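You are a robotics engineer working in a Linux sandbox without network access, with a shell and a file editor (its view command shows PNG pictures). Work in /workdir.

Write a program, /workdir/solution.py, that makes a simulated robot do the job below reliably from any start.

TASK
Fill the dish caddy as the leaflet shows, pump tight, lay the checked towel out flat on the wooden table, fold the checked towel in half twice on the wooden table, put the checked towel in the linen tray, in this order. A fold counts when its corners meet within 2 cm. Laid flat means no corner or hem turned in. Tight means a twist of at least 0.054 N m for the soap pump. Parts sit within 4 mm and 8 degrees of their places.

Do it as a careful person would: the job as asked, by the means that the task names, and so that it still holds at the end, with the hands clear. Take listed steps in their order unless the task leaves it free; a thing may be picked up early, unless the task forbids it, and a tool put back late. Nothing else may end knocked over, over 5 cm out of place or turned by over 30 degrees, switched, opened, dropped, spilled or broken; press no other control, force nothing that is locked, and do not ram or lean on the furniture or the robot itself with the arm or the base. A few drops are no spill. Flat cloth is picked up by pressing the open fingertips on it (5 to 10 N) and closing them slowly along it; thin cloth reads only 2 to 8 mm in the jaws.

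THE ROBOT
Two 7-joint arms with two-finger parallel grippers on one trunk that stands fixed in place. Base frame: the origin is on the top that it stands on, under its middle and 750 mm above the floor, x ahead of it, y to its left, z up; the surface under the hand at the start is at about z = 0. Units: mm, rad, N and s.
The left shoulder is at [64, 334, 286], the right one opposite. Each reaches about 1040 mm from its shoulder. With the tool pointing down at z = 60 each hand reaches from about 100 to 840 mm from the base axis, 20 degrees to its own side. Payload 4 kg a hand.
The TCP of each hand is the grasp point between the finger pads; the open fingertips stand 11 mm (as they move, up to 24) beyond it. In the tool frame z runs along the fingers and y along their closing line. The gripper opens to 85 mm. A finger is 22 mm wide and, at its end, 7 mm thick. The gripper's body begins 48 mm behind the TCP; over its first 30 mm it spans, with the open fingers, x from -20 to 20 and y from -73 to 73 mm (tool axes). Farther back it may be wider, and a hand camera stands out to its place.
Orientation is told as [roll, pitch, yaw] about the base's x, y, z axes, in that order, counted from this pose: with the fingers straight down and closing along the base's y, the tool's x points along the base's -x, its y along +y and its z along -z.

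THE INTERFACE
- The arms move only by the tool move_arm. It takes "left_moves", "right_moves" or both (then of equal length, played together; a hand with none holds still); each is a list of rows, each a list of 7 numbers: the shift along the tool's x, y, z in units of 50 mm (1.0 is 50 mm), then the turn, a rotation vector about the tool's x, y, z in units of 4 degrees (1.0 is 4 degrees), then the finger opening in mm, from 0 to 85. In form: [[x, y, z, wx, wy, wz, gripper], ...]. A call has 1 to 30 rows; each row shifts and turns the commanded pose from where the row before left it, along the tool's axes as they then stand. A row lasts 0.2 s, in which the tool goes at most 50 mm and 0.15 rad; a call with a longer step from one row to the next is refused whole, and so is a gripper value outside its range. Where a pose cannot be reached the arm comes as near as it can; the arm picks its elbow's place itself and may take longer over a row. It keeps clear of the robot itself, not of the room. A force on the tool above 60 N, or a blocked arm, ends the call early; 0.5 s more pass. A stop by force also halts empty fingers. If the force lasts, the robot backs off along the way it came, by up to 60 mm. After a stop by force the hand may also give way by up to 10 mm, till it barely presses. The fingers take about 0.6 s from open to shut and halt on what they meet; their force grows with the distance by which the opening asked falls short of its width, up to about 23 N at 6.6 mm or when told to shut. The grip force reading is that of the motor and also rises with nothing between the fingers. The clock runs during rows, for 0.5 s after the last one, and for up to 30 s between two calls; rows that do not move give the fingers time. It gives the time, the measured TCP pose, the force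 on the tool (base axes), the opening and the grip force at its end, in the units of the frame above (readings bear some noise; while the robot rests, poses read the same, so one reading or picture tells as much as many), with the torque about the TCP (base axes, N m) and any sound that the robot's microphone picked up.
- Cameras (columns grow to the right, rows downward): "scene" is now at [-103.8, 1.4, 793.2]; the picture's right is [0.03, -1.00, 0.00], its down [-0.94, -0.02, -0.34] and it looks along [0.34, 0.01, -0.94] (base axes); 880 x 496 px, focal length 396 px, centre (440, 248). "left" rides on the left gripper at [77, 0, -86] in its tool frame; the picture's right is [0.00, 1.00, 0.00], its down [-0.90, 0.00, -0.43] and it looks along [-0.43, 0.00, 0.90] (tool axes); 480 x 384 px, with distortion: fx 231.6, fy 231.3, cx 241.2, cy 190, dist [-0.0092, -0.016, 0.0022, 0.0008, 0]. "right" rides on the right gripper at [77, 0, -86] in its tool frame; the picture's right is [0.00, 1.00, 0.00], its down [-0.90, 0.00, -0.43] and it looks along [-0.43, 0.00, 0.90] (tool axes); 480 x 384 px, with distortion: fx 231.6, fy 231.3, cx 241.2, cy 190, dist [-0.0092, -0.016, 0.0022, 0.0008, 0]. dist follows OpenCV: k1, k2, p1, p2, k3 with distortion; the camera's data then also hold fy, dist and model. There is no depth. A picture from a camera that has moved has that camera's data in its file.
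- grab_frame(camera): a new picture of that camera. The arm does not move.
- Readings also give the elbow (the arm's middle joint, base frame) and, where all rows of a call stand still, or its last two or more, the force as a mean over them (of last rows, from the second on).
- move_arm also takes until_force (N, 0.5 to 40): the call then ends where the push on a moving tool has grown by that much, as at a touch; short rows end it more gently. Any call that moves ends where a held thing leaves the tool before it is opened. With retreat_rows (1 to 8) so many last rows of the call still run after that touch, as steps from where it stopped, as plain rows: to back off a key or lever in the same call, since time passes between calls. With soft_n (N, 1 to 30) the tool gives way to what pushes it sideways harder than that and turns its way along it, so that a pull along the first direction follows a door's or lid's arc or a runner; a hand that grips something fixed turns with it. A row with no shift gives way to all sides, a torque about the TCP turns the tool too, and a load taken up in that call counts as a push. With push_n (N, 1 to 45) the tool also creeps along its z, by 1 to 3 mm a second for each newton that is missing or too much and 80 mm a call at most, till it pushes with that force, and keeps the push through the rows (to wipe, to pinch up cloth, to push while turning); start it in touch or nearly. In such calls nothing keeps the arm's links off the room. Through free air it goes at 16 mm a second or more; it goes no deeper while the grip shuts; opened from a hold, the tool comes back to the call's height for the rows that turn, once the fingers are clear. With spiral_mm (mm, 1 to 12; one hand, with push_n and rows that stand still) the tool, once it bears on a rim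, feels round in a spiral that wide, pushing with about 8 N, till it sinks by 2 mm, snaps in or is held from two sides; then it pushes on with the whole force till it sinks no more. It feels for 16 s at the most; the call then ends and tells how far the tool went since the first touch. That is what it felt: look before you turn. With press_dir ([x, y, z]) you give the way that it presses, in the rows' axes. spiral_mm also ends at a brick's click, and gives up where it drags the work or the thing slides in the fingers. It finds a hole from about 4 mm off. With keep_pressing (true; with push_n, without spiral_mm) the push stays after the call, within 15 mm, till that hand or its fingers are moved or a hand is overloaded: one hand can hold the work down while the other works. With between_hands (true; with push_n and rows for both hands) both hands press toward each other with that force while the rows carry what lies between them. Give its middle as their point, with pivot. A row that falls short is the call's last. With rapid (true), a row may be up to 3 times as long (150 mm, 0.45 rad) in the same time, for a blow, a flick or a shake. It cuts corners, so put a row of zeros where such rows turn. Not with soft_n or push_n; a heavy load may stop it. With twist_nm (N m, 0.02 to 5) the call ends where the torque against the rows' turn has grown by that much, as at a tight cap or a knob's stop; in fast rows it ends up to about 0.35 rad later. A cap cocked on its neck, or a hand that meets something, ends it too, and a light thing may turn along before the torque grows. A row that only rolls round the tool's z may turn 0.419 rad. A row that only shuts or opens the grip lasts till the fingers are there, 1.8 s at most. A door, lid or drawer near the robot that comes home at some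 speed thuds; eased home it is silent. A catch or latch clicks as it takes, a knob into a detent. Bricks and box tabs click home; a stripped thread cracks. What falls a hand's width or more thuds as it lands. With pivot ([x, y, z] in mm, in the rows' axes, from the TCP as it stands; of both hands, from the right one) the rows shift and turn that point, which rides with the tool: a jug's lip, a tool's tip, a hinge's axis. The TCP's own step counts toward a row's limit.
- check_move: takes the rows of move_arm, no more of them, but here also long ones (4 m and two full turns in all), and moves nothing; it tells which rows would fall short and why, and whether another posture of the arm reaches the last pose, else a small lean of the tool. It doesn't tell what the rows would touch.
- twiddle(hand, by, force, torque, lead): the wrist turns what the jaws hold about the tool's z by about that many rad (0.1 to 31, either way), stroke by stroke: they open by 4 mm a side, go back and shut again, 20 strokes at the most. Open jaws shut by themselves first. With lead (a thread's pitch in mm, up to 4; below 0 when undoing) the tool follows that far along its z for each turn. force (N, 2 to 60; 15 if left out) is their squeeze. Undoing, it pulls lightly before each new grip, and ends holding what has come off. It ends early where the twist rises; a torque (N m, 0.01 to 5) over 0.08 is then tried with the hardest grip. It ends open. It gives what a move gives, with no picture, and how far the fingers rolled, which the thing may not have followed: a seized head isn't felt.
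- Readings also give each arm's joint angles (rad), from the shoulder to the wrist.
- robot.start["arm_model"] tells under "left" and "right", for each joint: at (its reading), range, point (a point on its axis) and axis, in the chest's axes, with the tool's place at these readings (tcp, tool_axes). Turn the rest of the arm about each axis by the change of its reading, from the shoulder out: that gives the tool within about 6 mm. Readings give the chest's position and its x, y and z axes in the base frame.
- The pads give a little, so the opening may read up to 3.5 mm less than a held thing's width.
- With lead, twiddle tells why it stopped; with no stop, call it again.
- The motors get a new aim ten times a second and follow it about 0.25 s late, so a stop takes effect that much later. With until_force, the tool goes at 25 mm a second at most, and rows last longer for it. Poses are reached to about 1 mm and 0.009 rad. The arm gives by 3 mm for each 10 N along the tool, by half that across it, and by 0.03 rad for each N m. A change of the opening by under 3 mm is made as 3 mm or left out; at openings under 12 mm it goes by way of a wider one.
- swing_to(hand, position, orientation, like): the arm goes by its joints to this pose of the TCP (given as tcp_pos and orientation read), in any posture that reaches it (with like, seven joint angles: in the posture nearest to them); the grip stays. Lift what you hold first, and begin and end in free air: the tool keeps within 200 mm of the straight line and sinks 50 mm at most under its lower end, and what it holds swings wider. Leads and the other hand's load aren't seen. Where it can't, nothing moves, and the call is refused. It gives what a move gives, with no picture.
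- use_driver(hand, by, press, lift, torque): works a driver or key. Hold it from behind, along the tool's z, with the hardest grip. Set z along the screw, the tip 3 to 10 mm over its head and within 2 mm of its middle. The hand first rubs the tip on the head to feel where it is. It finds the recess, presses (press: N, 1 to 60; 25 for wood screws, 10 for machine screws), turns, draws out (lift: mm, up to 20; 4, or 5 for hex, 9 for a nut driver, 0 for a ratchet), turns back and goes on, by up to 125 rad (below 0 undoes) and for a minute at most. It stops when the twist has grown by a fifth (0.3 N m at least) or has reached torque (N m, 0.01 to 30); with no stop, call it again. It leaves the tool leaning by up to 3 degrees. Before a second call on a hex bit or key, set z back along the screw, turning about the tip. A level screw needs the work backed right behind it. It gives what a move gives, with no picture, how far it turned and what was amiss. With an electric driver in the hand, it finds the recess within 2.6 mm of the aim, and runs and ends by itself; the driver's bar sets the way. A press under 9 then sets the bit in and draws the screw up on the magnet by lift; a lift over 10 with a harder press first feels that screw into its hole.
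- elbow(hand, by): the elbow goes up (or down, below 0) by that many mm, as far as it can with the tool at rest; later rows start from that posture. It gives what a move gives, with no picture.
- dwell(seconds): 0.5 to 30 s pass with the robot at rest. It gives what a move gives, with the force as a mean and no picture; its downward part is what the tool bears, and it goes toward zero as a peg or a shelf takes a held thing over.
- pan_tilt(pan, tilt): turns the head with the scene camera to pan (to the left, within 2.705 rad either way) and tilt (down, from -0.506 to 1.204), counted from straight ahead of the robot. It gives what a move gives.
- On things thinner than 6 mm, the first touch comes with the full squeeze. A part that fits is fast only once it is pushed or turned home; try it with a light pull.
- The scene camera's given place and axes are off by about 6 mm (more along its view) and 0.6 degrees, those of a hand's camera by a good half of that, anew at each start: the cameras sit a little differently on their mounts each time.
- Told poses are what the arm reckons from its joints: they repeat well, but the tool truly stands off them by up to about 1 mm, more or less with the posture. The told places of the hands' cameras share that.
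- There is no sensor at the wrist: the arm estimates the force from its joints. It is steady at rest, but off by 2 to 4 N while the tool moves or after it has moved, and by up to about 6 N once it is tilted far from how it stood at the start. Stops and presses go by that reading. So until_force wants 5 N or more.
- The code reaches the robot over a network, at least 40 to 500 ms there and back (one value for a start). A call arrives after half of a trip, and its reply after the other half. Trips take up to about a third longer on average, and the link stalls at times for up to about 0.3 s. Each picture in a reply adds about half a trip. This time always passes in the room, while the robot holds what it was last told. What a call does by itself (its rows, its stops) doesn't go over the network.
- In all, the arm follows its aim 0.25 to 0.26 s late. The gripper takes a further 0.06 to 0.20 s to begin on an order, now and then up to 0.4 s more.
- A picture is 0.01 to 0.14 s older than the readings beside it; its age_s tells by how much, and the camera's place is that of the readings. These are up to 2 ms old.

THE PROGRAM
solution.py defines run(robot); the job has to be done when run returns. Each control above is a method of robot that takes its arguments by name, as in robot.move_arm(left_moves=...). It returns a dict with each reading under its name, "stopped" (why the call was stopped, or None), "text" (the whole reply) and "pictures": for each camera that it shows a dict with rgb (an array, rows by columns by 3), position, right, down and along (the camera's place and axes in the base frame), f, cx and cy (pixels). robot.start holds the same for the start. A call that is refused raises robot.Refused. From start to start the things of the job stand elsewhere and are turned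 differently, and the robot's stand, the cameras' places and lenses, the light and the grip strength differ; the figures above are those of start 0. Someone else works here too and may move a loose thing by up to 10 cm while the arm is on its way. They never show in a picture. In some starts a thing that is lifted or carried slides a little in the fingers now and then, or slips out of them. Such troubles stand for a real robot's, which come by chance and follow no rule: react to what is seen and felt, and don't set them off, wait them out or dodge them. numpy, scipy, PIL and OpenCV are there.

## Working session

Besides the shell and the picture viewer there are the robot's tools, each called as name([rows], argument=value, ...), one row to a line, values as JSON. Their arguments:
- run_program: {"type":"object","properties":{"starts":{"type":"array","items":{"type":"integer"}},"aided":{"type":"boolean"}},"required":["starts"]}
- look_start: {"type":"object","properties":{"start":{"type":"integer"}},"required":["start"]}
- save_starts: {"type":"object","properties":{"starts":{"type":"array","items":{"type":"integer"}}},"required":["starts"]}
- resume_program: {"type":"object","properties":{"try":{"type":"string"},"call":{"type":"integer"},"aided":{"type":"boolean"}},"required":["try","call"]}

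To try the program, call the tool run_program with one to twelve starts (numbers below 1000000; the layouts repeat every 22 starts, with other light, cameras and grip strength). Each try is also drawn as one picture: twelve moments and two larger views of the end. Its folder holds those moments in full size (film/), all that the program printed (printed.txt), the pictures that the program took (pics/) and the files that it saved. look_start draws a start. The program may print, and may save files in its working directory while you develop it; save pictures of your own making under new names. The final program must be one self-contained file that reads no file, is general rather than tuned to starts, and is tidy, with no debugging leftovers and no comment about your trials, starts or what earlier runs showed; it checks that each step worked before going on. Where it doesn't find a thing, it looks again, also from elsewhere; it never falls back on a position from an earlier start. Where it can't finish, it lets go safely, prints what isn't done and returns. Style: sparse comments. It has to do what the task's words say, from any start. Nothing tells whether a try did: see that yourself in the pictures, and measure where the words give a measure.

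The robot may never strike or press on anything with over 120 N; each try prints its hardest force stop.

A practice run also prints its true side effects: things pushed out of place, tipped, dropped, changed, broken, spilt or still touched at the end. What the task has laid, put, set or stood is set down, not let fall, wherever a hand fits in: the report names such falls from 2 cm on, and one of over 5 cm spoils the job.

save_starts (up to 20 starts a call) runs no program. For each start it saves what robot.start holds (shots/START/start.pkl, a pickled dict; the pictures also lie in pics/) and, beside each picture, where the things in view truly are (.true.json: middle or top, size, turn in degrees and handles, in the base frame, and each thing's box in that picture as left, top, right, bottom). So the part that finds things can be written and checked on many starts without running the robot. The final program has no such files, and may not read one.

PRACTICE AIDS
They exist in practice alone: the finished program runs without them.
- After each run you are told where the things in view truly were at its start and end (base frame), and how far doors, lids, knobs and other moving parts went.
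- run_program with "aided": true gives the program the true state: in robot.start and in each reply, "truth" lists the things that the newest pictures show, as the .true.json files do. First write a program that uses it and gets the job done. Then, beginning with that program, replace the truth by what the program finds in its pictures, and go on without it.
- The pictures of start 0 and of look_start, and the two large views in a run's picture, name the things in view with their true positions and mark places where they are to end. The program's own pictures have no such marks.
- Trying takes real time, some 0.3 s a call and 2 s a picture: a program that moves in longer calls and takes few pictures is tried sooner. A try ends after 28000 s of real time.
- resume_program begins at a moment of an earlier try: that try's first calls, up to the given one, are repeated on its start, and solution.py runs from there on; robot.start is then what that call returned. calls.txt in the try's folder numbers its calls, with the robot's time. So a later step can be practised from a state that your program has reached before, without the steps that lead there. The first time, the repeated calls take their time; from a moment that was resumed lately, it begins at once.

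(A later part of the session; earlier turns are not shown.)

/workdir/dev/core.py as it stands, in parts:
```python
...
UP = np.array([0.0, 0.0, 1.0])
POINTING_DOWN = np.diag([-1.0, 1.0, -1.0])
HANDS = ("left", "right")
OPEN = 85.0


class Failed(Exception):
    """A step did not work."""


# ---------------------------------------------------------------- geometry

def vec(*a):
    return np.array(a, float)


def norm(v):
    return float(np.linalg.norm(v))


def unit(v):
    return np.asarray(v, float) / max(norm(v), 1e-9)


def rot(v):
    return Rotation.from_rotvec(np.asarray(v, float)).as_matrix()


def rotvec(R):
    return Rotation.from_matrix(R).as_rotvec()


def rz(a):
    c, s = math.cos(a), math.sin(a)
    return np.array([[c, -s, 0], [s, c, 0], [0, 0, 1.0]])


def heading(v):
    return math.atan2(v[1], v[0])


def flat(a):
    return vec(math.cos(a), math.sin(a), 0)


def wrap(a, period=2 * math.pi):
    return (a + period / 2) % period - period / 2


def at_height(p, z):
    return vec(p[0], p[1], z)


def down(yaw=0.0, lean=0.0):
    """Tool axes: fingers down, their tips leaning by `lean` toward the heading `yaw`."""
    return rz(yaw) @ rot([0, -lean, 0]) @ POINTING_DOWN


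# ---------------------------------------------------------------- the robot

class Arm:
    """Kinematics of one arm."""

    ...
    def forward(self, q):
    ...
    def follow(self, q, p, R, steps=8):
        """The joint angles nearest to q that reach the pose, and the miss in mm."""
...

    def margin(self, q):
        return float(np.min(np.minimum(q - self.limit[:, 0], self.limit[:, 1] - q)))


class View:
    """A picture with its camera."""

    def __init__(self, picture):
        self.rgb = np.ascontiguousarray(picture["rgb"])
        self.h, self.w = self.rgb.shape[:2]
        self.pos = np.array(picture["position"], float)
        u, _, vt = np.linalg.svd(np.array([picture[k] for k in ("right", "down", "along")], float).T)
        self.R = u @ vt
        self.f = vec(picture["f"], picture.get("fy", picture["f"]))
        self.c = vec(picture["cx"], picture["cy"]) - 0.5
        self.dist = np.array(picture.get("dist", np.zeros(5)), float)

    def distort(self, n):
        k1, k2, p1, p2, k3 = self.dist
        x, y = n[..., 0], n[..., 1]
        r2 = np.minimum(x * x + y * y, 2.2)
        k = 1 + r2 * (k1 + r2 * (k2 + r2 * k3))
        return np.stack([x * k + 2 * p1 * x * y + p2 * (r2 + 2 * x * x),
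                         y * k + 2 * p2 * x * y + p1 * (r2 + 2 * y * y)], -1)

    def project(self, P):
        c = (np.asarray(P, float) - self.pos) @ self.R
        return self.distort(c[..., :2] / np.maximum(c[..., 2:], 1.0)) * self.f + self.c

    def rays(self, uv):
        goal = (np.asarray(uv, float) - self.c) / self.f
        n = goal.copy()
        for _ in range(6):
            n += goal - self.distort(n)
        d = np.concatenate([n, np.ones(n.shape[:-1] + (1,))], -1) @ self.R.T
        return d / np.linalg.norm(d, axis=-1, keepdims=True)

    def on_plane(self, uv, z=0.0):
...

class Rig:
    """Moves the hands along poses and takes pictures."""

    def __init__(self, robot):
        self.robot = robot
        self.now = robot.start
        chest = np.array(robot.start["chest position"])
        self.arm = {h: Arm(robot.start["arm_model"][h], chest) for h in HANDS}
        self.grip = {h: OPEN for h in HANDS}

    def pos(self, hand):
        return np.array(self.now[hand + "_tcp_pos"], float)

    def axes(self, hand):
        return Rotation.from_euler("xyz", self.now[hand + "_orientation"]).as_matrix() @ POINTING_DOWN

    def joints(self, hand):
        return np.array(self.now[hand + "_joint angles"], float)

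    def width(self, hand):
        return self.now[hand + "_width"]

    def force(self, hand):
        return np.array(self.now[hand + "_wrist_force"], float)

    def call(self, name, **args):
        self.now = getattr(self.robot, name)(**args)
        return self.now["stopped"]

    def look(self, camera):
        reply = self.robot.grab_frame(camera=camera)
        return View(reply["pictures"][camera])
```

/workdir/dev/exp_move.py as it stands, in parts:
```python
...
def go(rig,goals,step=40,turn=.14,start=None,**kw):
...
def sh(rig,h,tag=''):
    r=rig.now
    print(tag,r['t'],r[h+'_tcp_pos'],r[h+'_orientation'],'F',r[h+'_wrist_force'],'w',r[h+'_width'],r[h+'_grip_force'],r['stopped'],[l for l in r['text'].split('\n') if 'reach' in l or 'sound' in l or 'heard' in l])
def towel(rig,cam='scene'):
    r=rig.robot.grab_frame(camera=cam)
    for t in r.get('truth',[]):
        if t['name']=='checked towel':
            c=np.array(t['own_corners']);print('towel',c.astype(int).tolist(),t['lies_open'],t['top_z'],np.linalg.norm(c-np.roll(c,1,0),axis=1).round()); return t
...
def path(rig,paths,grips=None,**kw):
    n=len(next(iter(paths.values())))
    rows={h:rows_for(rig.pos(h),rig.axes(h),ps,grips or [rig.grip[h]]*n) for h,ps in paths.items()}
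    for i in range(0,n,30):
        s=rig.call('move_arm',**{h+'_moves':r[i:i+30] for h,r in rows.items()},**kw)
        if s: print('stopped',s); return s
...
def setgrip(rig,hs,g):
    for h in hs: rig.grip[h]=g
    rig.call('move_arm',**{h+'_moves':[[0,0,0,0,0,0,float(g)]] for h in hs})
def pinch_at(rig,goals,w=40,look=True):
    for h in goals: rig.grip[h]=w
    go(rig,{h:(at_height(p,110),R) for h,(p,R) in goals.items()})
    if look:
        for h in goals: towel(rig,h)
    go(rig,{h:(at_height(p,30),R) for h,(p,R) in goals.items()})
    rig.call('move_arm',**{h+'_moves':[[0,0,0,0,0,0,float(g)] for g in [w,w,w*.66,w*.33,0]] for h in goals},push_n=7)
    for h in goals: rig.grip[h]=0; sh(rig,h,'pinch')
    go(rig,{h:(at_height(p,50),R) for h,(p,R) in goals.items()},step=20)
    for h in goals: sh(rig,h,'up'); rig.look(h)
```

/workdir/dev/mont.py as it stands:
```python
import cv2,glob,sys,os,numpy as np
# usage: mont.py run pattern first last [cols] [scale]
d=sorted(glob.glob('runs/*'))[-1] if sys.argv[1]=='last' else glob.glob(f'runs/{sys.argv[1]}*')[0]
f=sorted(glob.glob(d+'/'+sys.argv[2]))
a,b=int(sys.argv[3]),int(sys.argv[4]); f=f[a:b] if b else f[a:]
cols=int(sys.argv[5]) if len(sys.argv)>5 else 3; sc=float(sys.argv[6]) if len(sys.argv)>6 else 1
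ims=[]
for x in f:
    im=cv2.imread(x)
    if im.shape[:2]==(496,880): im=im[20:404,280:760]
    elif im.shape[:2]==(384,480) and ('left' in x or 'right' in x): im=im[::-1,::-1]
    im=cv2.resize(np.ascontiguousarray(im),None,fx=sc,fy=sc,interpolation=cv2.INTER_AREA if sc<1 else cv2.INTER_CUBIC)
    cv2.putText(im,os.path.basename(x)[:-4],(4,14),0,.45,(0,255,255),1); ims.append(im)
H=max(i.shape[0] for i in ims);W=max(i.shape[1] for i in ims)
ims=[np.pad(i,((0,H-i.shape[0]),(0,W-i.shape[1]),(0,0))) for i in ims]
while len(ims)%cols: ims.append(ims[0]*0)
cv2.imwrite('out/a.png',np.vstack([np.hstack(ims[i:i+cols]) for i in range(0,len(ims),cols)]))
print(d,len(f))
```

View /workdir/out/a.png

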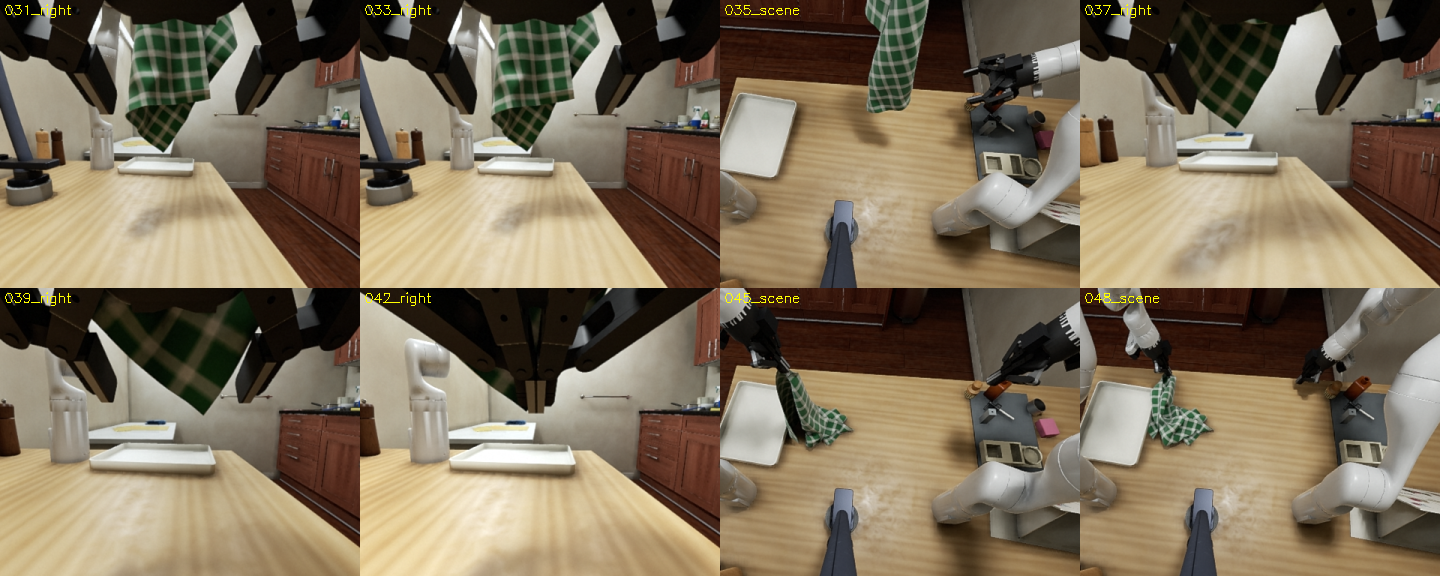

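```bash
cd /workdir; python3 - <<'E'
s=open('dev/exp_move.py').read()
i=s.index('def pinch_at')
s=s[:i]+'''def pinch_at(rig,goals,w=50,look=True,push=8,n=10,z=30,lift=True):
    for h in goals: rig.grip[h]=w
    go(rig,{h:(at_height(p,110),R) for h,(p,R) in goals.items()})
    if look:
        for h in goals: towel(rig,h)
    go(rig,{h:(at_height(p,z),R) for h,(p,R) in goals.items()})
    rig.call('move_arm',**{h+'_moves':[[0,0,0,0,0,0,float(w)]]*4 for h in goals},push_n=push)
    for h in goals: sh(rig,h,'press')
    rig.call('move_arm',**{h+'_moves':[[0.001*(-1)**i,0,0,0,0,0,float(g)] for i,g in enumerate([w,*np.linspace(w,0,n+1)[1:],0,0])] for h in goals},push_n=push)
    for h in goals: rig.grip[h]=0; sh(rig,h,'pinch')
    if lift:
      go(rig,{h:(at_height(p,50),R) for h,(p,R) in goals.items()},step=15)
      for h in goals: sh(rig,h,'up'); rig.look(h)
'''
s=s.replace("print(tag,r['t'],r[h+'_tcp_pos'],r[h+'_orientation'],'F',r[h+'_wrist_force'],'w',r[h+'_width'],r[h+'_grip_force'],r['stopped'],","print(tag,h[0],r['t'],r[h+'_tcp_pos'],'Fz',r[h+'_wrist_force'][2],'w',r[h+'_width'],r[h+'_grip_force'],(r['stopped'] or '')[:70],*")
open('dev/exp_move.py','w').write(s)
E
cat dev/core.py dev/exp_move.py > solution.py; cat >> solution.py <<'E'
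def run(robot):
    import time
    rig=Rig(robot); L,Rr='left','right'; t0=time.time(); rig.grip[L]=0
    go(rig,{L:(vec(350,-130,520),down(-1.57,.6))},step=20)
    go(rig,{L:(vec(350,80,370),down(-1.57,.3))},step=25); t=towel(rig)
    C=np.array(t['own_corners']); 
    d=unit(at_height(rig.pos(L)-C[1],0))
    pinch_at(rig,{Rr:(C[1]+d*25,down(heading(d)))})
    go(rig,{L:(vec(290,170,340),down(-1.57,.4)),Rr:(vec(290,-320,340),down(1.57,.4))},step=25); towel(rig)
    go(rig,{L:(vec(290,170,250),down(-1.57,.3)),Rr:(vec(290,-320,250),down(1.57,.3))},step=30)
    go(rig,{L:(vec(530,170,50),down(-1.57,.3)),Rr:(vec(530,-320,50),down(1.57,.3))},step=30); towel(rig)
    print(time.time()-t0)
E
```

```text
(no output)
```

resume_program(try="010_start9", call=20, aided=true)

```text
start 9: the program ran to its end; ended at 72 s after 15 calls; force stops 0; side effects: towel tray was pushed out of place; green towel is still touched; picture: runs/012_start9/film.png
truly, at the start (base frame, mm): drip cup middle [457.0, -679.0, 21.0], turned -73.0 degrees; palm brush middle [504.0, -451.0, 41.0], turned 153.0 degrees; dish sponge middle [375.0, -708.0, 14.0], turned 100.0 degrees; soap flask middle [503.0, -529.0, 57.0], turned 130.0 degrees; soap pump middle [424.0, -543.0, 20.0], turned 141.0 degrees; checked towel middle [378.0, -246.0, 20.0], its own corners [[416.0, -331.0, 1.0], [472.0, -251.0, 10.0], [243.0, -187.0, 1.0], [254.0, -187.0, 5.0]], 22% lying open; wooden table top [165.0, -230.0, 0.0], turned -90.0 degrees; towel tray top [318.0, 59.0, 4.0], turned 84.0 degrees; caddy board middle [365.0, -560.0, 35.0], turned 90.0 degrees; dish caddy middle [260.0, -560.0, 22.0], turned 90.0 degrees; linen tray middle [318.0, 59.0, 14.0], turned 84.0 degrees
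truly, at the end (base frame, mm): palm brush middle [504.0, -451.0, 41.0], turned 153.0 degrees; soap flask middle [503.0, -529.0, 57.0], turned 130.0 degrees; soap pump middle [424.0, -543.0, 20.0], turned 141.0 degrees; checked towel middle [488.0, -102.0, 14.0], its own corners [[479.0, -290.0, 1.0], [423.0, -309.0, 13.0], [295.0, 69.0, 3.0], [519.0, 156.0, 25.0]], 53% lying open; wooden table top [165.0, -230.0, 0.0], turned -90.0 degrees; towel tray top [316.0, 331.0, 4.0], turned 84.0 degrees; linen tray middle [316.0, 331.0, 14.0], turned 84.0 degrees; caddy board middle [365.0, -560.0, 35.0], turned 90.0 degrees; dish caddy middle [260.0, -560.0, 22.0], turned 90.0 degrees
towel [[418, -116, 1], [313, -226, 1], [284, 158, 70], [343, 71, 335]] 0.24 354.0 [390. 152. 391. 285.]
towel [[418, -116, 1], [313, -226, 1], [278, 104, 68], [343, 71, 335]] 0.24 354.0 [390. 152. 339. 277.]
press r 51.0 [316.7, -201.1, 23.1] Fz 5.5 w 50.8 0.9 
pinch r 59.5 [317.1, -201.2, 26.7] Fz 8.3 w 4.3 8.1 
up r 60.7 [315.7, -201.4, 47.6] Fz 0.7 w 4.0 7.1 
towel [[301, -291, 212], [252, -307, 208], [297, 66, 46], [280, 153, 318]] 0.15 350.0 [457.  52. 409. 286.]
towel [[479, -290, 1], [423, -309, 13], [295, 69, 3], [519, 156, 25]] 0.53 60.0 [448.  60. 399. 241.]
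126.07286524772644
```

```bash
cd /workdir; python3 dev/mont.py last 'pics/*.png' -5 0 3 0.8; wc -l runs/012*/calls.txt
```

```text
runs/012_start9 5
35 runs/012_start9/calls.txt
```

View /workdir/out/a.png

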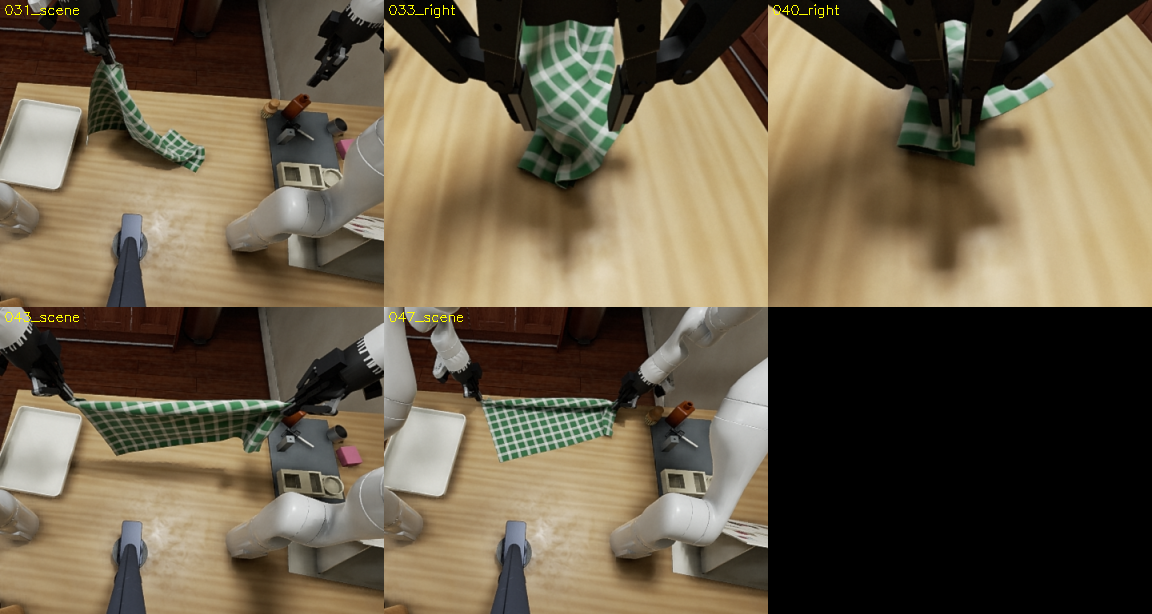

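```bash
cd /workdir; cat dev/core.py dev/exp_move.py > solution.py; cat >> solution.py <<'E'
def run(robot):
    import time
    rig=Rig(robot); L,Rr='left','right'; t0=time.time(); rig.grip[L]=0
    setgrip(rig,[Rr],50); go(rig,{Rr:(vec(500,-320,200),down(1.57,.3))})
    go(rig,{L:(vec(530,170,50),down(-1.57,.3)),Rr:(vec(330,-100,200),down(1.2))}); t=towel(rig,Rr)
    C=np.array(t['own_corners'])
    d=flat(-0.45)
    pinch_at(rig,{Rr:(C[2]+d*28,down(heading(d)+math.pi))},w=40,n=5)
    go(rig,{L:(vec(500,60,250),down(-1.57,.3)),Rr:(vec(330,-30,250),down(1.57,.3))},step=25)
    go(rig,{L:(vec(380,80,480),down(-1.57,.6)),Rr:(vec(380,-185,480),down(1.57,.6))},step=25); towel(rig)
    go(rig,{L:(vec(480,-250,470),down(-1.2,.6)),Rr:(vec(230,-250,470),down(1.2,.3))},step=25); towel(rig)
    print(time.time()-t0)
E
python3 - <<'E'
s=open('/workdir/solution.py').read()
i=s.index("    go(rig,{L:(vec(480,-250,470)")
s=s[:i]+'''    go(rig,{L:(vec(200,80,400),down(-1.57,.4)),Rr:(vec(200,-185,400),down(1.57,.4))},step=25); towel(rig)
    print(time.time()-t0)
'''
i=s.index("    go(rig,{L:(vec(200,80,400)")
s=s[:i]+'''    go(rig,{L:(vec(230,-110,470),down(-1.57,.5)),Rr:(vec(490,-200,470),down(0.8,.3))},step=25); towel(rig)
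    go(rig,{L:(vec(240,-200,430),down(-1.57,.5)),Rr:(vec(505,-200,430),down(0.8,.3))},step=25); towel(rig)
    go(rig,{L:(vec(260,170,45),down(-1.57,.2)),Rr:(vec(520,130,45),down(1.2,.3))},step=25); towel(rig)
    setgrip(rig,[L,Rr],40)
    go(rig,{L:(vec(300,200,250),down(-1.57,.2)),Rr:(vec(500,50,250),down(1.2,.3))},step=25); 
    go(rig,{L:(vec(350,280,300),down(-1.57)),Rr:(vec(400,-70,300),down(1.57))}); towel(rig); rig.look(Rr)
    print(time.time()-t0)
'''
open('/workdir/solution.py','w').write(s)
E
```

```text
(no output)
```

resume_program(try="012_start9", call=35, aided=true)

```text
start 9: the program ran to its end; ended at 118 s after 25 calls; force stops 0; side effects: towel tray was pushed out of place; picture: runs/013_start9/film.png
truly, at the start (base frame, mm): drip cup middle [457.0, -679.0, 21.0], turned -73.0 degrees; palm brush middle [504.0, -451.0, 41.0], turned 153.0 degrees; dish sponge middle [375.0, -708.0, 14.0], turned 100.0 degrees; soap flask middle [503.0, -529.0, 57.0], turned 130.0 degrees; soap pump middle [424.0, -543.0, 20.0], turned 141.0 degrees; checked towel middle [378.0, -246.0, 20.0], its own corners [[416.0, -331.0, 1.0], [472.0, -251.0, 10.0], [243.0, -187.0, 1.0], [254.0, -187.0, 5.0]], 22% lying open; wooden table top [165.0, -230.0, 0.0], turned -90.0 degrees; towel tray top [318.0, 59.0, 4.0], turned 84.0 degrees; caddy board middle [365.0, -560.0, 35.0], turned 90.0 degrees; dish caddy middle [260.0, -560.0, 22.0], turned 90.0 degrees; linen tray middle [318.0, 59.0, 14.0], turned 84.0 degrees
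truly, at the end (base frame, mm): palm brush middle [504.0, -451.0, 41.0], turned 153.0 degrees; soap flask middle [503.0, -529.0, 57.0], turned 130.0 degrees; soap pump middle [424.0, -543.0, 20.0], turned 141.0 degrees; checked towel middle [379.0, -20.0, 12.0], its own corners [[227.0, -133.0, 1.0], [363.0, -202.0, 1.0], [540.0, 161.0, 24.0], [332.0, 202.0, 24.0]], 45% lying open; wooden table top [165.0, -230.0, 0.0], turned -90.0 degrees; towel tray top [316.0, 331.0, 4.0], turned 84.0 degrees; linen tray middle [316.0, 331.0, 14.0], turned 84.0 degrees
towel [[483, -280, 1], [426, -300, 12], [293, 73, 3], [518, 158, 25]] 0.54 35.0 [440.  61. 396. 242.]
towel [[483, -280, 1], [426, -300, 12], [293, 73, 3], [518, 158, 25]] 0.54 35.0 [440.  61. 396. 242.]
press r 85.6 [318.4, 60.9, 23.4] Fz 11.4 w 41.2 1.6 
pinch r 88.7 [319.1, 61.5, 25.6] Fz 8.0 w 2.3 21.2 
up r 90.1 [316.9, 59.9, 46.2] Fz -1.2 w 2.3 21.3 
towel [[372, 58, 9], [353, -234, 15], [379, -152, 486], [382, 57, 448]] 0.1 486.0 [439. 293. 479. 212.]
towel [[223, -103, 30], [323, -185, 35], [512, -175, 463], [248, -124, 444]] 0.11 463.0 [415. 129. 468. 270.]
towel [[236, -157, 1], [358, -220, 3], [529, -178, 424], [252, -214, 401]] 0.14 424.0 [404. 137. 456. 280.]
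tight left [260. 170.  45.] -0.04600728322622401
towel [[227, -133, 1], [362, -201, 1], [534, 163, 37], [270, 144, 28]] 0.43 54.0 [282. 151. 404. 265.]
towel [[227, -133, 1], [363, -202, 1], [540, 161, 24], [332, 202, 24]] 0.45 52.0 [352. 153. 405. 212.]
178.86998438835144
```

```bash
cd /workdir; python3 dev/mont.py last 'pics/*.png' -9 0 3 0.8; wc -l runs/013*/calls.txt
```

```text
runs/013_start9 9
60 runs/013_start9/calls.txt
```

View /workdir/out/a.png

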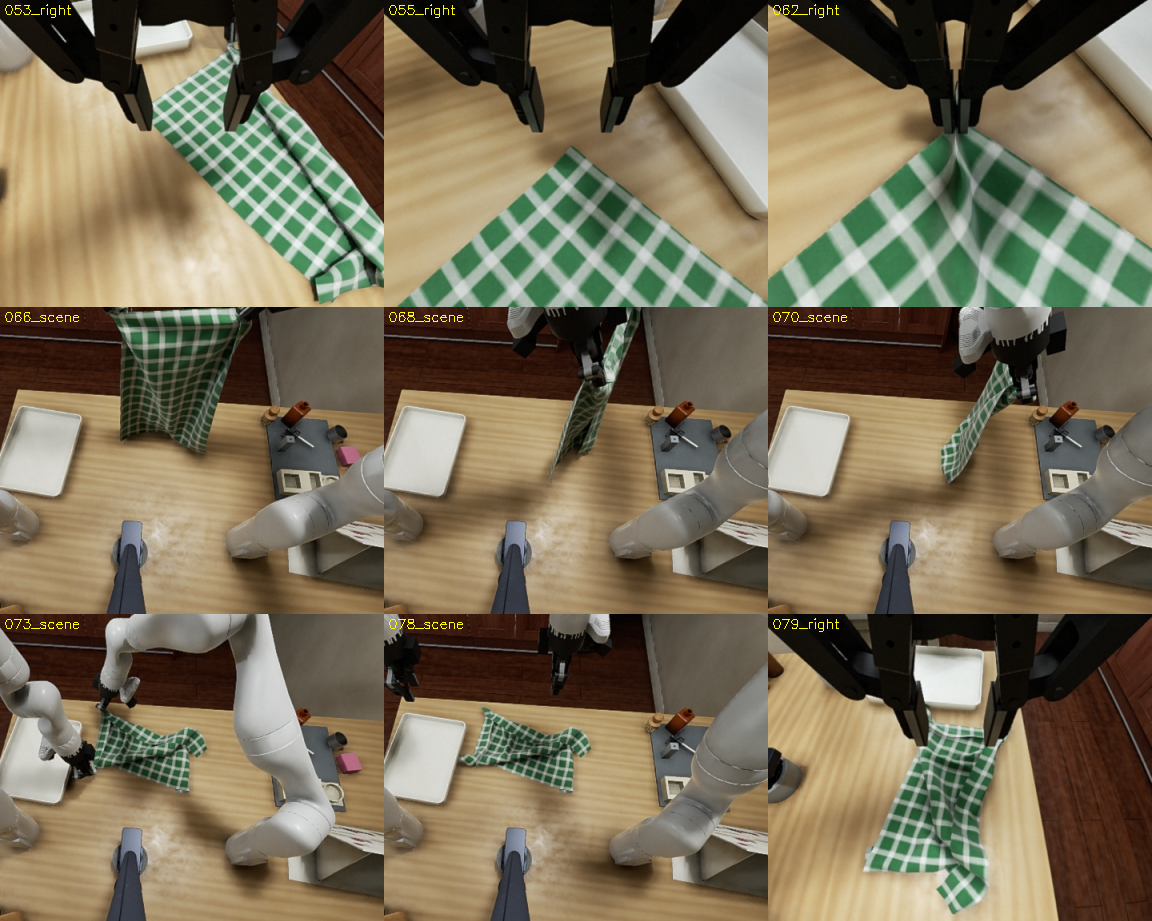

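```bash
cd /workdir; cat > dev/util.py <<'E'
import sys,pickle,json,glob,os; sys.path.insert(0,'/workdir/dev')
import numpy as np, cv2
def pic(path):
    d=json.load(open(path[:-4]+'.json')); d['rgb']=cv2.imread(path)[:,:,::-1].copy(); return d
def save(name,im): cv2.imwrite('/workdir/out/'+name+'.png',np.ascontiguousarray(im[:,:,::-1]) if im.ndim==3 else im)
def grid(ims,cols):
    H=max(i.shape[0] for i in ims);W=max(i.shape[1] for i in ims)
    ims=[np.pad(i,((0,H-i.shape[0]),(0,W-i.shape[1]),(0,0))) for i in ims]
    while len(ims)%cols: ims.append(ims[0]*0)
    return np.vstack([np.hstack(ims[i:i+cols]) for i in range(0,len(ims),cols)])
E
cat > dev/t3.py <<'E'
from util import *
from core import *
ims=[]
for f in ('053_right','055_right'):
    v=View(pic(f'runs/013_start9/pics/{f}.png'))
    c=vec(293,73,1.5); e1=unit(vec(426-293,-300-73,0)); e1=rz(-0.03)@e1; e2=rz(math.pi/2)@e1
    A,B=np.meshgrid(np.arange(-30,330,.5),np.arange(-30,200,.5))
    uv=v.project(c+A[...,None]*e1+B[...,None]*e2).astype(np.float32)
    im=cv2.remap(v.rgb,uv[...,0],uv[...,1],cv2.INTER_CUBIC); ims.append(im)
    f=im.astype(float); g=np.log((f[...,0]+5)/(f[...,1]+5))
    from scipy.signal import find_peaks
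    for prof in (g[110:150].mean(0),g[:,110:150].mean(1)):
        print(find_peaks(ndimage.gaussian_filter1d(prof,4),prominence=.1)[0]/2-30)
save('a',np.hstack(ims))
E
python3 dev/t3.py
```

```text
[ 34.5  68.  101.  133.  167.  199.5 233.  266.  299.5]
[ 30.   63.5  97.  131.  164.5]
[ 37.5  71.  103.5 136.5 169.5]
[ 27.5  61.   94.5 128.  161.5]
```

View /workdir/out/a.png

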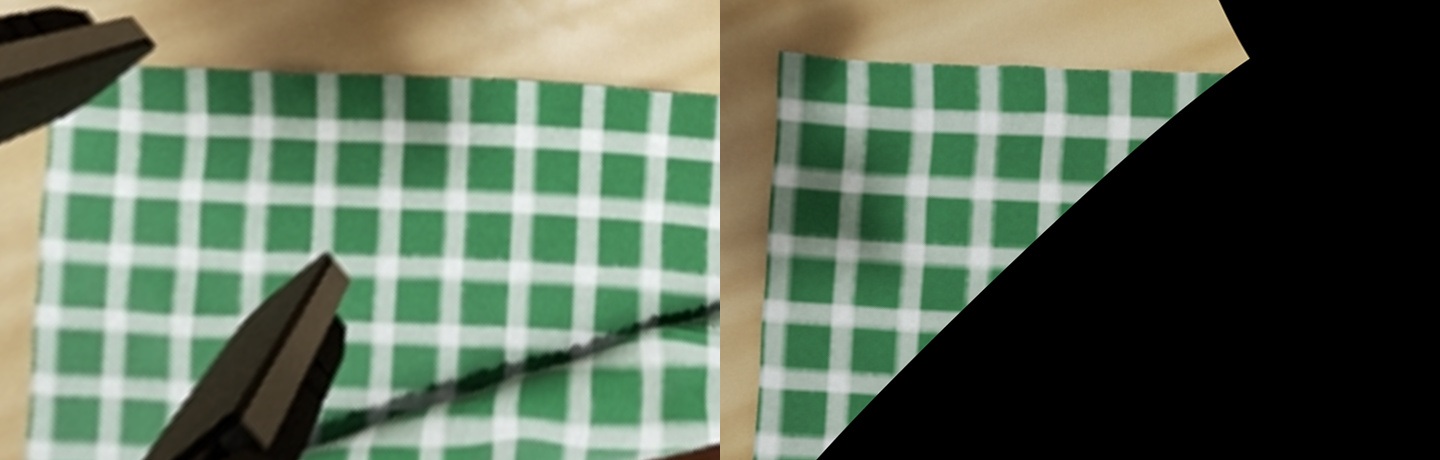

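```bash
cd /workdir; python3 - <<'E'
s=open('dev/core.py').read()
s=s[:s.index('class Rig:')]
s=s.replace('''class Failed(Exception):
    """A step did not work."""
''','''class Failed(Exception):
    """A step did not work."""


class Slipped(Failed):
    """A held thing left the fingers."""
''')
s=s.replace('''    def margin(self, q):
        return float(np.min(np.minimum(q - self.limit[:, 0], self.limit[:, 1] - q)))
''','''    def margin(self, q):
        return float(np.min(np.minimum(q - self.limit[:, 0], self.limit[:, 1] - q)))

    def solve(self, p, R):
        """The elbow-up posture for a pose and its margin to the joints' ends (below 0: out of reach)."""
        out = heading(p - WRIST * R[:, 2] - self.point[0])
        q = vec(out * np.sign(self.axis[0, 2]), 0.4, 0, 1.6, 0, 1.15, 0)
        _, tR, _, axes = self.forward(q)
        q[6] = spin_between(tR, R) * np.sign(axes[6, 2])
        q, miss = self.follow(q, p, R, 25)
        q = wrap(q)
        return q, min(self.margin(q), q[3] - 0.3) if miss < 2 else -1.0
''')
s=s.replace('''OPEN = 85.0
''','''OPEN = 85.0
WRIST = 309.0
LENS = np.array([77.0, 0.0, -86.0])
''')
s=s.replace('''

# ---------------------------------------------------------------- the robot
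''','''

def spin_between(A, B):
    rel = B @ A.T
    return math.atan2(rel[1, 0] - rel[0, 1], rel[0, 0] + rel[1, 1])


def blend(start, goal, fractions, laps=0):
    """Poses on the straight line, with `laps` more turns about the vertical, and the angle turned."""
    (p0, R0), (p1, R1) = start, goal
    spin = spin_between(R0, R1)
    rest = rotvec(rz(-spin) @ R1 @ R0.T)
    spin += laps * 2 * math.pi
    return [(p0 + (p1 - p0) * t, rz(spin * t) @ rot(rest * t) @ R0) for t in fractions], abs(spin) + norm(rest)


def eased(n):
    t = np.arange(1, n + 1) / n
    return t * t * (3 - 2 * t)


# ---------------------------------------------------------------- the robot

def tip_length(width):
    """How far the fingertips stand beyond the TCP."""
    return 24 - 13 * ((width - 10) / 75) ** 2


def hand_blocks(width):
    """Convex pieces of fingers and palm in the tool frame, as (z, y from, y to, half x) sections."""
    e, g = tip_length(width), width / 2
    finger = [[(e, g, g + 7, 11), (e - 18, g, g + 13, 11), (e - 38, g, g + 15, 11)],
              [(e - 36, g + 1, g + 17, 14), (e - 50, g + 1, g + 28, 20), (e - 62, g + 1, g + 33, 20)],
              [(e - 50, g - 1, g + 28, 20), (-80, 8, 48 + g * 0.6, 20), (-100, 8, 48 + g * 0.4, 20)]]
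    blocks = [[(x, s * y, z) for z, a, b, half in part for y in (a, b) for x in (-half, half)]
              for part in finger for s in (-1, 1)]
    blocks.append([(x, y, z) for z, half in ((-72, 22), (-100, 36)) for y in (-32, 32) for x in (-half, half)])
    return [np.array(b, float) for b in blocks]

''')
s=s.replace('''    def __init__(self, picture):
        self.rgb''','''    def __init__(self, picture):
        self.tool = None
        self.rgb''')
s=s.replace('''        self.dist = np.array(picture.get("dist", np.zeros(5)), float)
''','''        self.dist = np.array(picture.get("dist", np.zeros(5)), float)
        self.told = self.pos, self.R
        self.free = np.ones((self.h, self.w), np.uint8)

    def mount(self, offset):
        """Corrects the camera's place by a shift (mm) and a turn (mrad) in its own axes."""
        pos, R = self.told
        self.pos, self.R = pos + R @ offset[:3], R @ rot(offset[3:] / 1000)

    def mask_hand(self, p, R, width):
        self.tool = p, R
        for block in hand_blocks(width):
            hull = cv2.convexHull(np.clip(self.project(p + block @ R.T), -2000, 2000).astype(np.int32))
            cv2.fillConvexPoly(self.free, hull, 0)
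        self.free = cv2.erode(self.free, disc(10))

    def sees(self, P):
        uv = self.project(P)
        u, v = np.rint(uv[..., 0]).astype(int), np.rint(uv[..., 1]).astype(int)
        inside = (u >= 2) & (u < self.w - 2) & (v >= 2) & (v < self.h - 2) & ((P - self.pos) @ self.R[:, 2] > 20)
        return inside & (self.free[np.clip(v, 0, self.h - 1), np.clip(u, 0, self.w - 1)] > 0)
''')
s=s.replace('''def down(yaw''','''def disc(radius):
    n = 2 * int(round(radius)) + 1
    return cv2.getStructuringElement(cv2.MORPH_ELLIPSE, (n, n))


def down(yaw''')
s+='''class Rig:
    """Moves the hands along poses and takes pictures."""

    def __init__(self, robot):
        self.robot = robot
        self.now = robot.start
        chest = np.array(robot.start["chest position"])
        self.arm = {h: Arm(robot.start["arm_model"][h], chest) for h in HANDS}
        self.grip = {h: OPEN if self.width(h) > 20 else 0.0 for h in HANDS}
        self.offset = {camera: np.zeros(6) for camera in HANDS + ("scene",)}

    def pos(self, hand):
        return np.array(self.now[hand + "_tcp_pos"], float)

    def axes(self, hand):
        return Rotation.from_euler("xyz", self.now[hand + "_orientation"]).as_matrix() @ POINTING_DOWN

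    def pose(self, hand):
        return self.pos(hand), self.axes(hand)

    def joints(self, hand):
        return np.array(self.now[hand + "_joint angles"], float)

    def width(self, hand):
        return self.now[hand + "_width"]

    def force(self, hand):
        return np.array(self.now[hand + "_wrist_force"], float)

    def call(self, name, **args):
        try:
            self.now = getattr(self.robot, name)(**args)
        except self.robot.Refused as why:
            raise Failed(f"{name} was refused: {why}")
        stopped = self.now["stopped"]
        if stopped and "left the tool" in stopped:
            raise Slipped(stopped)
        return stopped

    def look(self, camera):
        view = View(self.robot.grab_frame(camera=camera)["pictures"][camera])
        view.mount(self.offset[camera])
        if camera in HANDS:
            view.mask_hand(*self.pose(camera), self.width(camera))
        return view

    def trace(self, paths, grips=None, **options):
        """Sends each hand through its list of poses, one row each. Returns why it stopped, if it did."""
        rows = {}
        for hand, poses in paths.items():
            p0, R0 = self.pose(hand)
            rows[hand] = []
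            for i, (p, R) in enumerate(poses):
                grip = self.grip[hand] if grips is None else grips[i]
                row = *(R0.T @ (p - p0) / 50), *(rotvec(R0.T @ R) / math.radians(4)), grip
                rows[hand].append([float(x) for x in row])
                p0, R0 = p, R
            self.grip[hand] = rows[hand][-1][-1]
        for i in range(0, max(map(len, rows.values())), 30):
            stopped = self.call("move_arm", **{h + "_moves": r[i:i + 30] for h, r in rows.items()}, **options)
            if stopped:
                return stopped
        return None

    def route(self, hand, goal):
        """Which way round the wrist should turn: (margin to the joints' ends, laps, angle)."""
        arm, start, options = self.arm[hand], self.pose(hand), []
        for laps in (0, 1, -1):
            angle = blend(start, goal, [], laps)[1]
            if laps and (angle > 7.5 or options[0][0] >= 0):
                continue
            n = math.ceil(max(angle / 0.4, norm(goal[0] - start[0]) / 70, 1))
            q, worst = self.joints(hand), 0.0
            for p, R in blend(start, goal, np.arange(1, n + 1) / n, laps)[0]:
                q, miss = arm.follow(q, p, R)
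                worst = min(worst, arm.margin(q), 0 if miss < 3 else -1)
            options.append((worst, laps, angle))
        return max(options, key=lambda o: o[0] - 0.01 * o[2])

    def move(self, goals, step=45, ease=False, **options):
        """Straight lines to a pose for one hand or both. A stop that was not asked for is a failure."""
        routes = {h: self.route(h, goal) for h, goal in goals.items()}
        rows = max(max(norm(goals[h][0] - self.pos(h)) / step, r[2] / 0.14) for h, r in routes.items())
        n = max(1, math.ceil(rows * (1.5 if ease else 1)))
        fractions = eased(n) if ease else np.arange(1, n + 1) / n
        stopped = self.trace({h: blend(self.pose(h), goal, fractions, routes[h][1])[0]
                              for h, goal in goals.items()}, **options)
        if options:
            return stopped
        if stopped:
            raise Failed(stopped)
        for hand, (p, R) in goals.items():
            if norm(self.pos(hand) - p) > 12 or norm(rotvec(self.axes(hand).T @ R)) > 0.12:
                raise Failed(f"the {hand} hand fell short of its goal")
        return None

    def shift(self, hands, by, **options):
        return self.move({h: (self.pos(h) + by, self.axes(h)) for h in hands}, **options)

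    def set_grip(self, hands, width):
        self.trace({h: [self.pose(h)] for h in hands}, [width])

    def raise_elbow(self, hand):
        best = self.arm[hand].forward(self.arm[hand].solve(*self.pose(hand))[0])[2][3]
        elbow = np.array(self.now[hand + "_elbow"])
        if norm(elbow - best) > 110 and best[2] > elbow[2] + 10:
            self.call("elbow", hand=hand, by=float(best[2] - elbow[2]))

    def fly(self, goals, height):
        """Up to a safe height, across, and down to the goals."""
        low = {h: (at_height(self.pos(h), height), self.axes(h)) for h in goals if self.pos(h)[2] < height - 5}
        if low:
            self.move(low)
        across = {h: (at_height(p, max(p[2], height)), R) for h, (p, R) in goals.items()}
        for hand, (p, R) in across.items():
            self.raise_elbow(hand)
            if self.route(hand, (p, R))[0] < -0.08:
                self.swing(hand, p, R)
        self.move(across)
        if any(p[2] < height for p, _ in goals.values()):
            self.move(goals)

    def swing(self, hand, p, R):
        """Changes the arm's posture by its joints, well above the table."""
        high = 330
        if self.pos(hand)[2] < high - 5:
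            self.move({hand: (at_height(self.pos(hand), high), self.axes(hand))})
        p = at_height(p, max(p[2], high))
        self.call("swing_to", hand=hand, position=p.tolist(), like=self.arm[hand].solve(p, R)[0].tolist(),
                  orientation=Rotation.from_matrix(R @ POINTING_DOWN).as_euler("xyz").tolist())
'''
open('dev/core.py','w').write(s)
E
cat > dev/exp_survey.py <<'E'
def eye(target,yaw,dist,slant):
    """Tool pose that shows target in the clear part of the picture, seen at `slant` from the vertical."""
    R=down(yaw,slant-0.18)
    return target-dist*(flat(yaw)*math.sin(slant)-UP*math.cos(slant))-R@LENS,R
def run(robot):
    import json
    rig=Rig(robot); h='right'; log=[]
    def snap(cam):
        r=robot.grab_frame(camera=cam); log.append(dict(cam=cam,truth=r['truth'],pos=rig.pos(h).tolist(),R=rig.axes(h).tolist(),w=rig.width(h)))
    y=[t for t in robot.start['truth'] if t['name']=='caddy board'][0]['centre'][1]
    rig.fly({'left':(vec(380,300,300),down(-1.57)),h:(vec(450,-250,330),down(1.57))},300)
    snap('scene')
    for t,yaw,d,sl in (((420,y,30),.6,360,.15),((430,y+30,30),1.57,330,-.2),((420,y,30),2.3,330,0.1),((440,y,30),3.14,300,.2),((340,y,30),3.14,300,.1),((420,y,30),4.0,330,.15),((420,y,30),4.71,330,.3),
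                       ((262,y,30),4.3,230,.2),((262,y,30),3.14,210,.1),((262,y,30),1.9,230,.1),((270,y,30),0.3,220,.0)):
        p,R=eye(vec(*t),yaw,d,sl)
        try:
            rig.fly({h:(p,R)},150); snap(h)
        except Failed as e: print(t,yaw,e,rig.arm[h].solve(p,R))
    json.dump(log,open('log.json','w'))
E
cat dev/core.py dev/exp_survey.py > solution.py; cat > dev/t4.py <<'E'
from util import *
exec(open('solution.py').read())
class Rb: start=pickle.load(open('shots/0/start.pkl','rb'))
rig=Rig(Rb)
for y in (-560,-510):
  for t,yaw,d,sl in (((420,y,30),.6,360,.15),((430,y+30,30),1.57,330,-.2),((420,y,30),2.3,330,0.1),((440,y,30),3.14,300,.2),((340,y,30),3.14,300,.1),((420,y,30),4.0,330,.15),((420,y,30),4.71,330,.3),
                       ((262,y,30),4.3,230,.2),((262,y,30),3.14,210,.1),((262,y,30),1.9,230,.1),((270,y,30),0.3,220,.0)):
    p,R=eye(vec(*t),yaw,d,sl); q,m=rig.arm['right'].solve(p,R); print(p.round(),(p-309*R[:,2]).round(),round(m,2),end=' | ')
ims=[]
for f,w in (('runs/013_start9/pics/055_right.png',41),('runs/013_start9/pics/062_right.png',2.3),('runs/006_start0/pics/000_right.png',85)):
    v=View(pic(f)); Rt=v.R@np.array([[0,1,0],[-.9026,0,-.4303],[-.4303,0,.9026]]); v.mask_hand(v.pos-Rt@LENS,Rt,w)
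    im=v.rgb.copy(); cv2.drawContours(im,cv2.findContours(v.free,1,1)[0],-1,(255,0,255),1); ims.append(im[190:])
save('a',grid(ims,3))
E
python3 dev/t4.py
```

```text
[ 437. -548.  298.] [ 445. -543.  607.] 0.71 | [ 430. -425.  245.] [ 430. -310.  532.] 0.66 | [ 395. -532.  266.] [ 379. -514.  574.] 0.74 | [ 421. -560.  240.] [ 427. -560.  549.] 0.89 | [ 300. -560.  237.] [ 275. -560.  545.] 0.53 | [ 404. -579.  268.] [ 398. -586.  577.] 0.83 | [ 420. -549.  269.] [ 420. -512.  576.] 0.85 | [ 249. -590.  171.] [ 251. -585.  480.] 0.42 | [ 213. -560.  147.] [ 188. -560.  455.] 0.22 | [ 247. -516.  167.] [ 239. -492.  475.] 0.2 | [ 328. -542.  152.] [ 381. -526.  456.] 0.55 | [ 437. -498.  298.] [ 445. -493.  607.] 0.72 | [ 430. -375.  245.] [ 430. -260.  532.] 0.68 | [ 395. -482.  266.] [ 379. -464.  574.] 0.68 | [ 421. -510.  240.] [ 427. -510.  549.] 0.81 | [ 300. -510.  237.] [ 275. -510.  545.] 0.45 | [ 404. -529.  268.] [ 398. -536.  577.] 0.83 | [ 420. -499.  269.] [ 420. -462.  576.] 0.79 | [ 249. -540.  171.] [ 251. -535.  480.] 0.31 | [ 213. -510.  147.] [ 188. -510.  455.] 0.11 | [ 247. -466.  167.] [ 239. -442.  475.] 0.13 | [ 328. -492.  152.] [ 381. -476.  456.] 0.48 | 
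```

View /workdir/out/a.png

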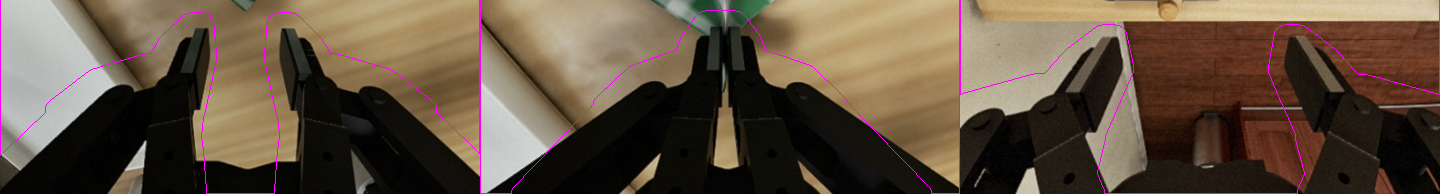

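```bash
cd /workdir; python3 - <<'E'
s=open('dev/core.py').read()
s=s.replace("[(e - 36, g + 1, g + 17, 14), (e - 50, g + 1, g + 28, 20), (e - 62, g + 1, g + 33, 20)]","[(e - 36, g + 1, g + 17, 14), (e - 50, g + 1, g + 23, 17), (e - 62, g + 1, g + 31, 18)]")
s=s.replace("[(e - 50, g - 1, g + 28, 20), (-80, 8, 48 + g * 0.6, 20), (-100, 8, 48 + g * 0.4, 20)]","[(e - 52, g, g + 20, 19), (-80, 8, 48 + g * 0.6, 19), (-100, 8, 48 + g * 0.4, 19)]")
s=s.replace("((-72, 22), (-100, 36))","((-48, 20), (-100, 36))")
open('dev/core.py','w').write(s)
E
cat dev/core.py dev/exp_survey.py > solution.py
```

```text
(no output)
```

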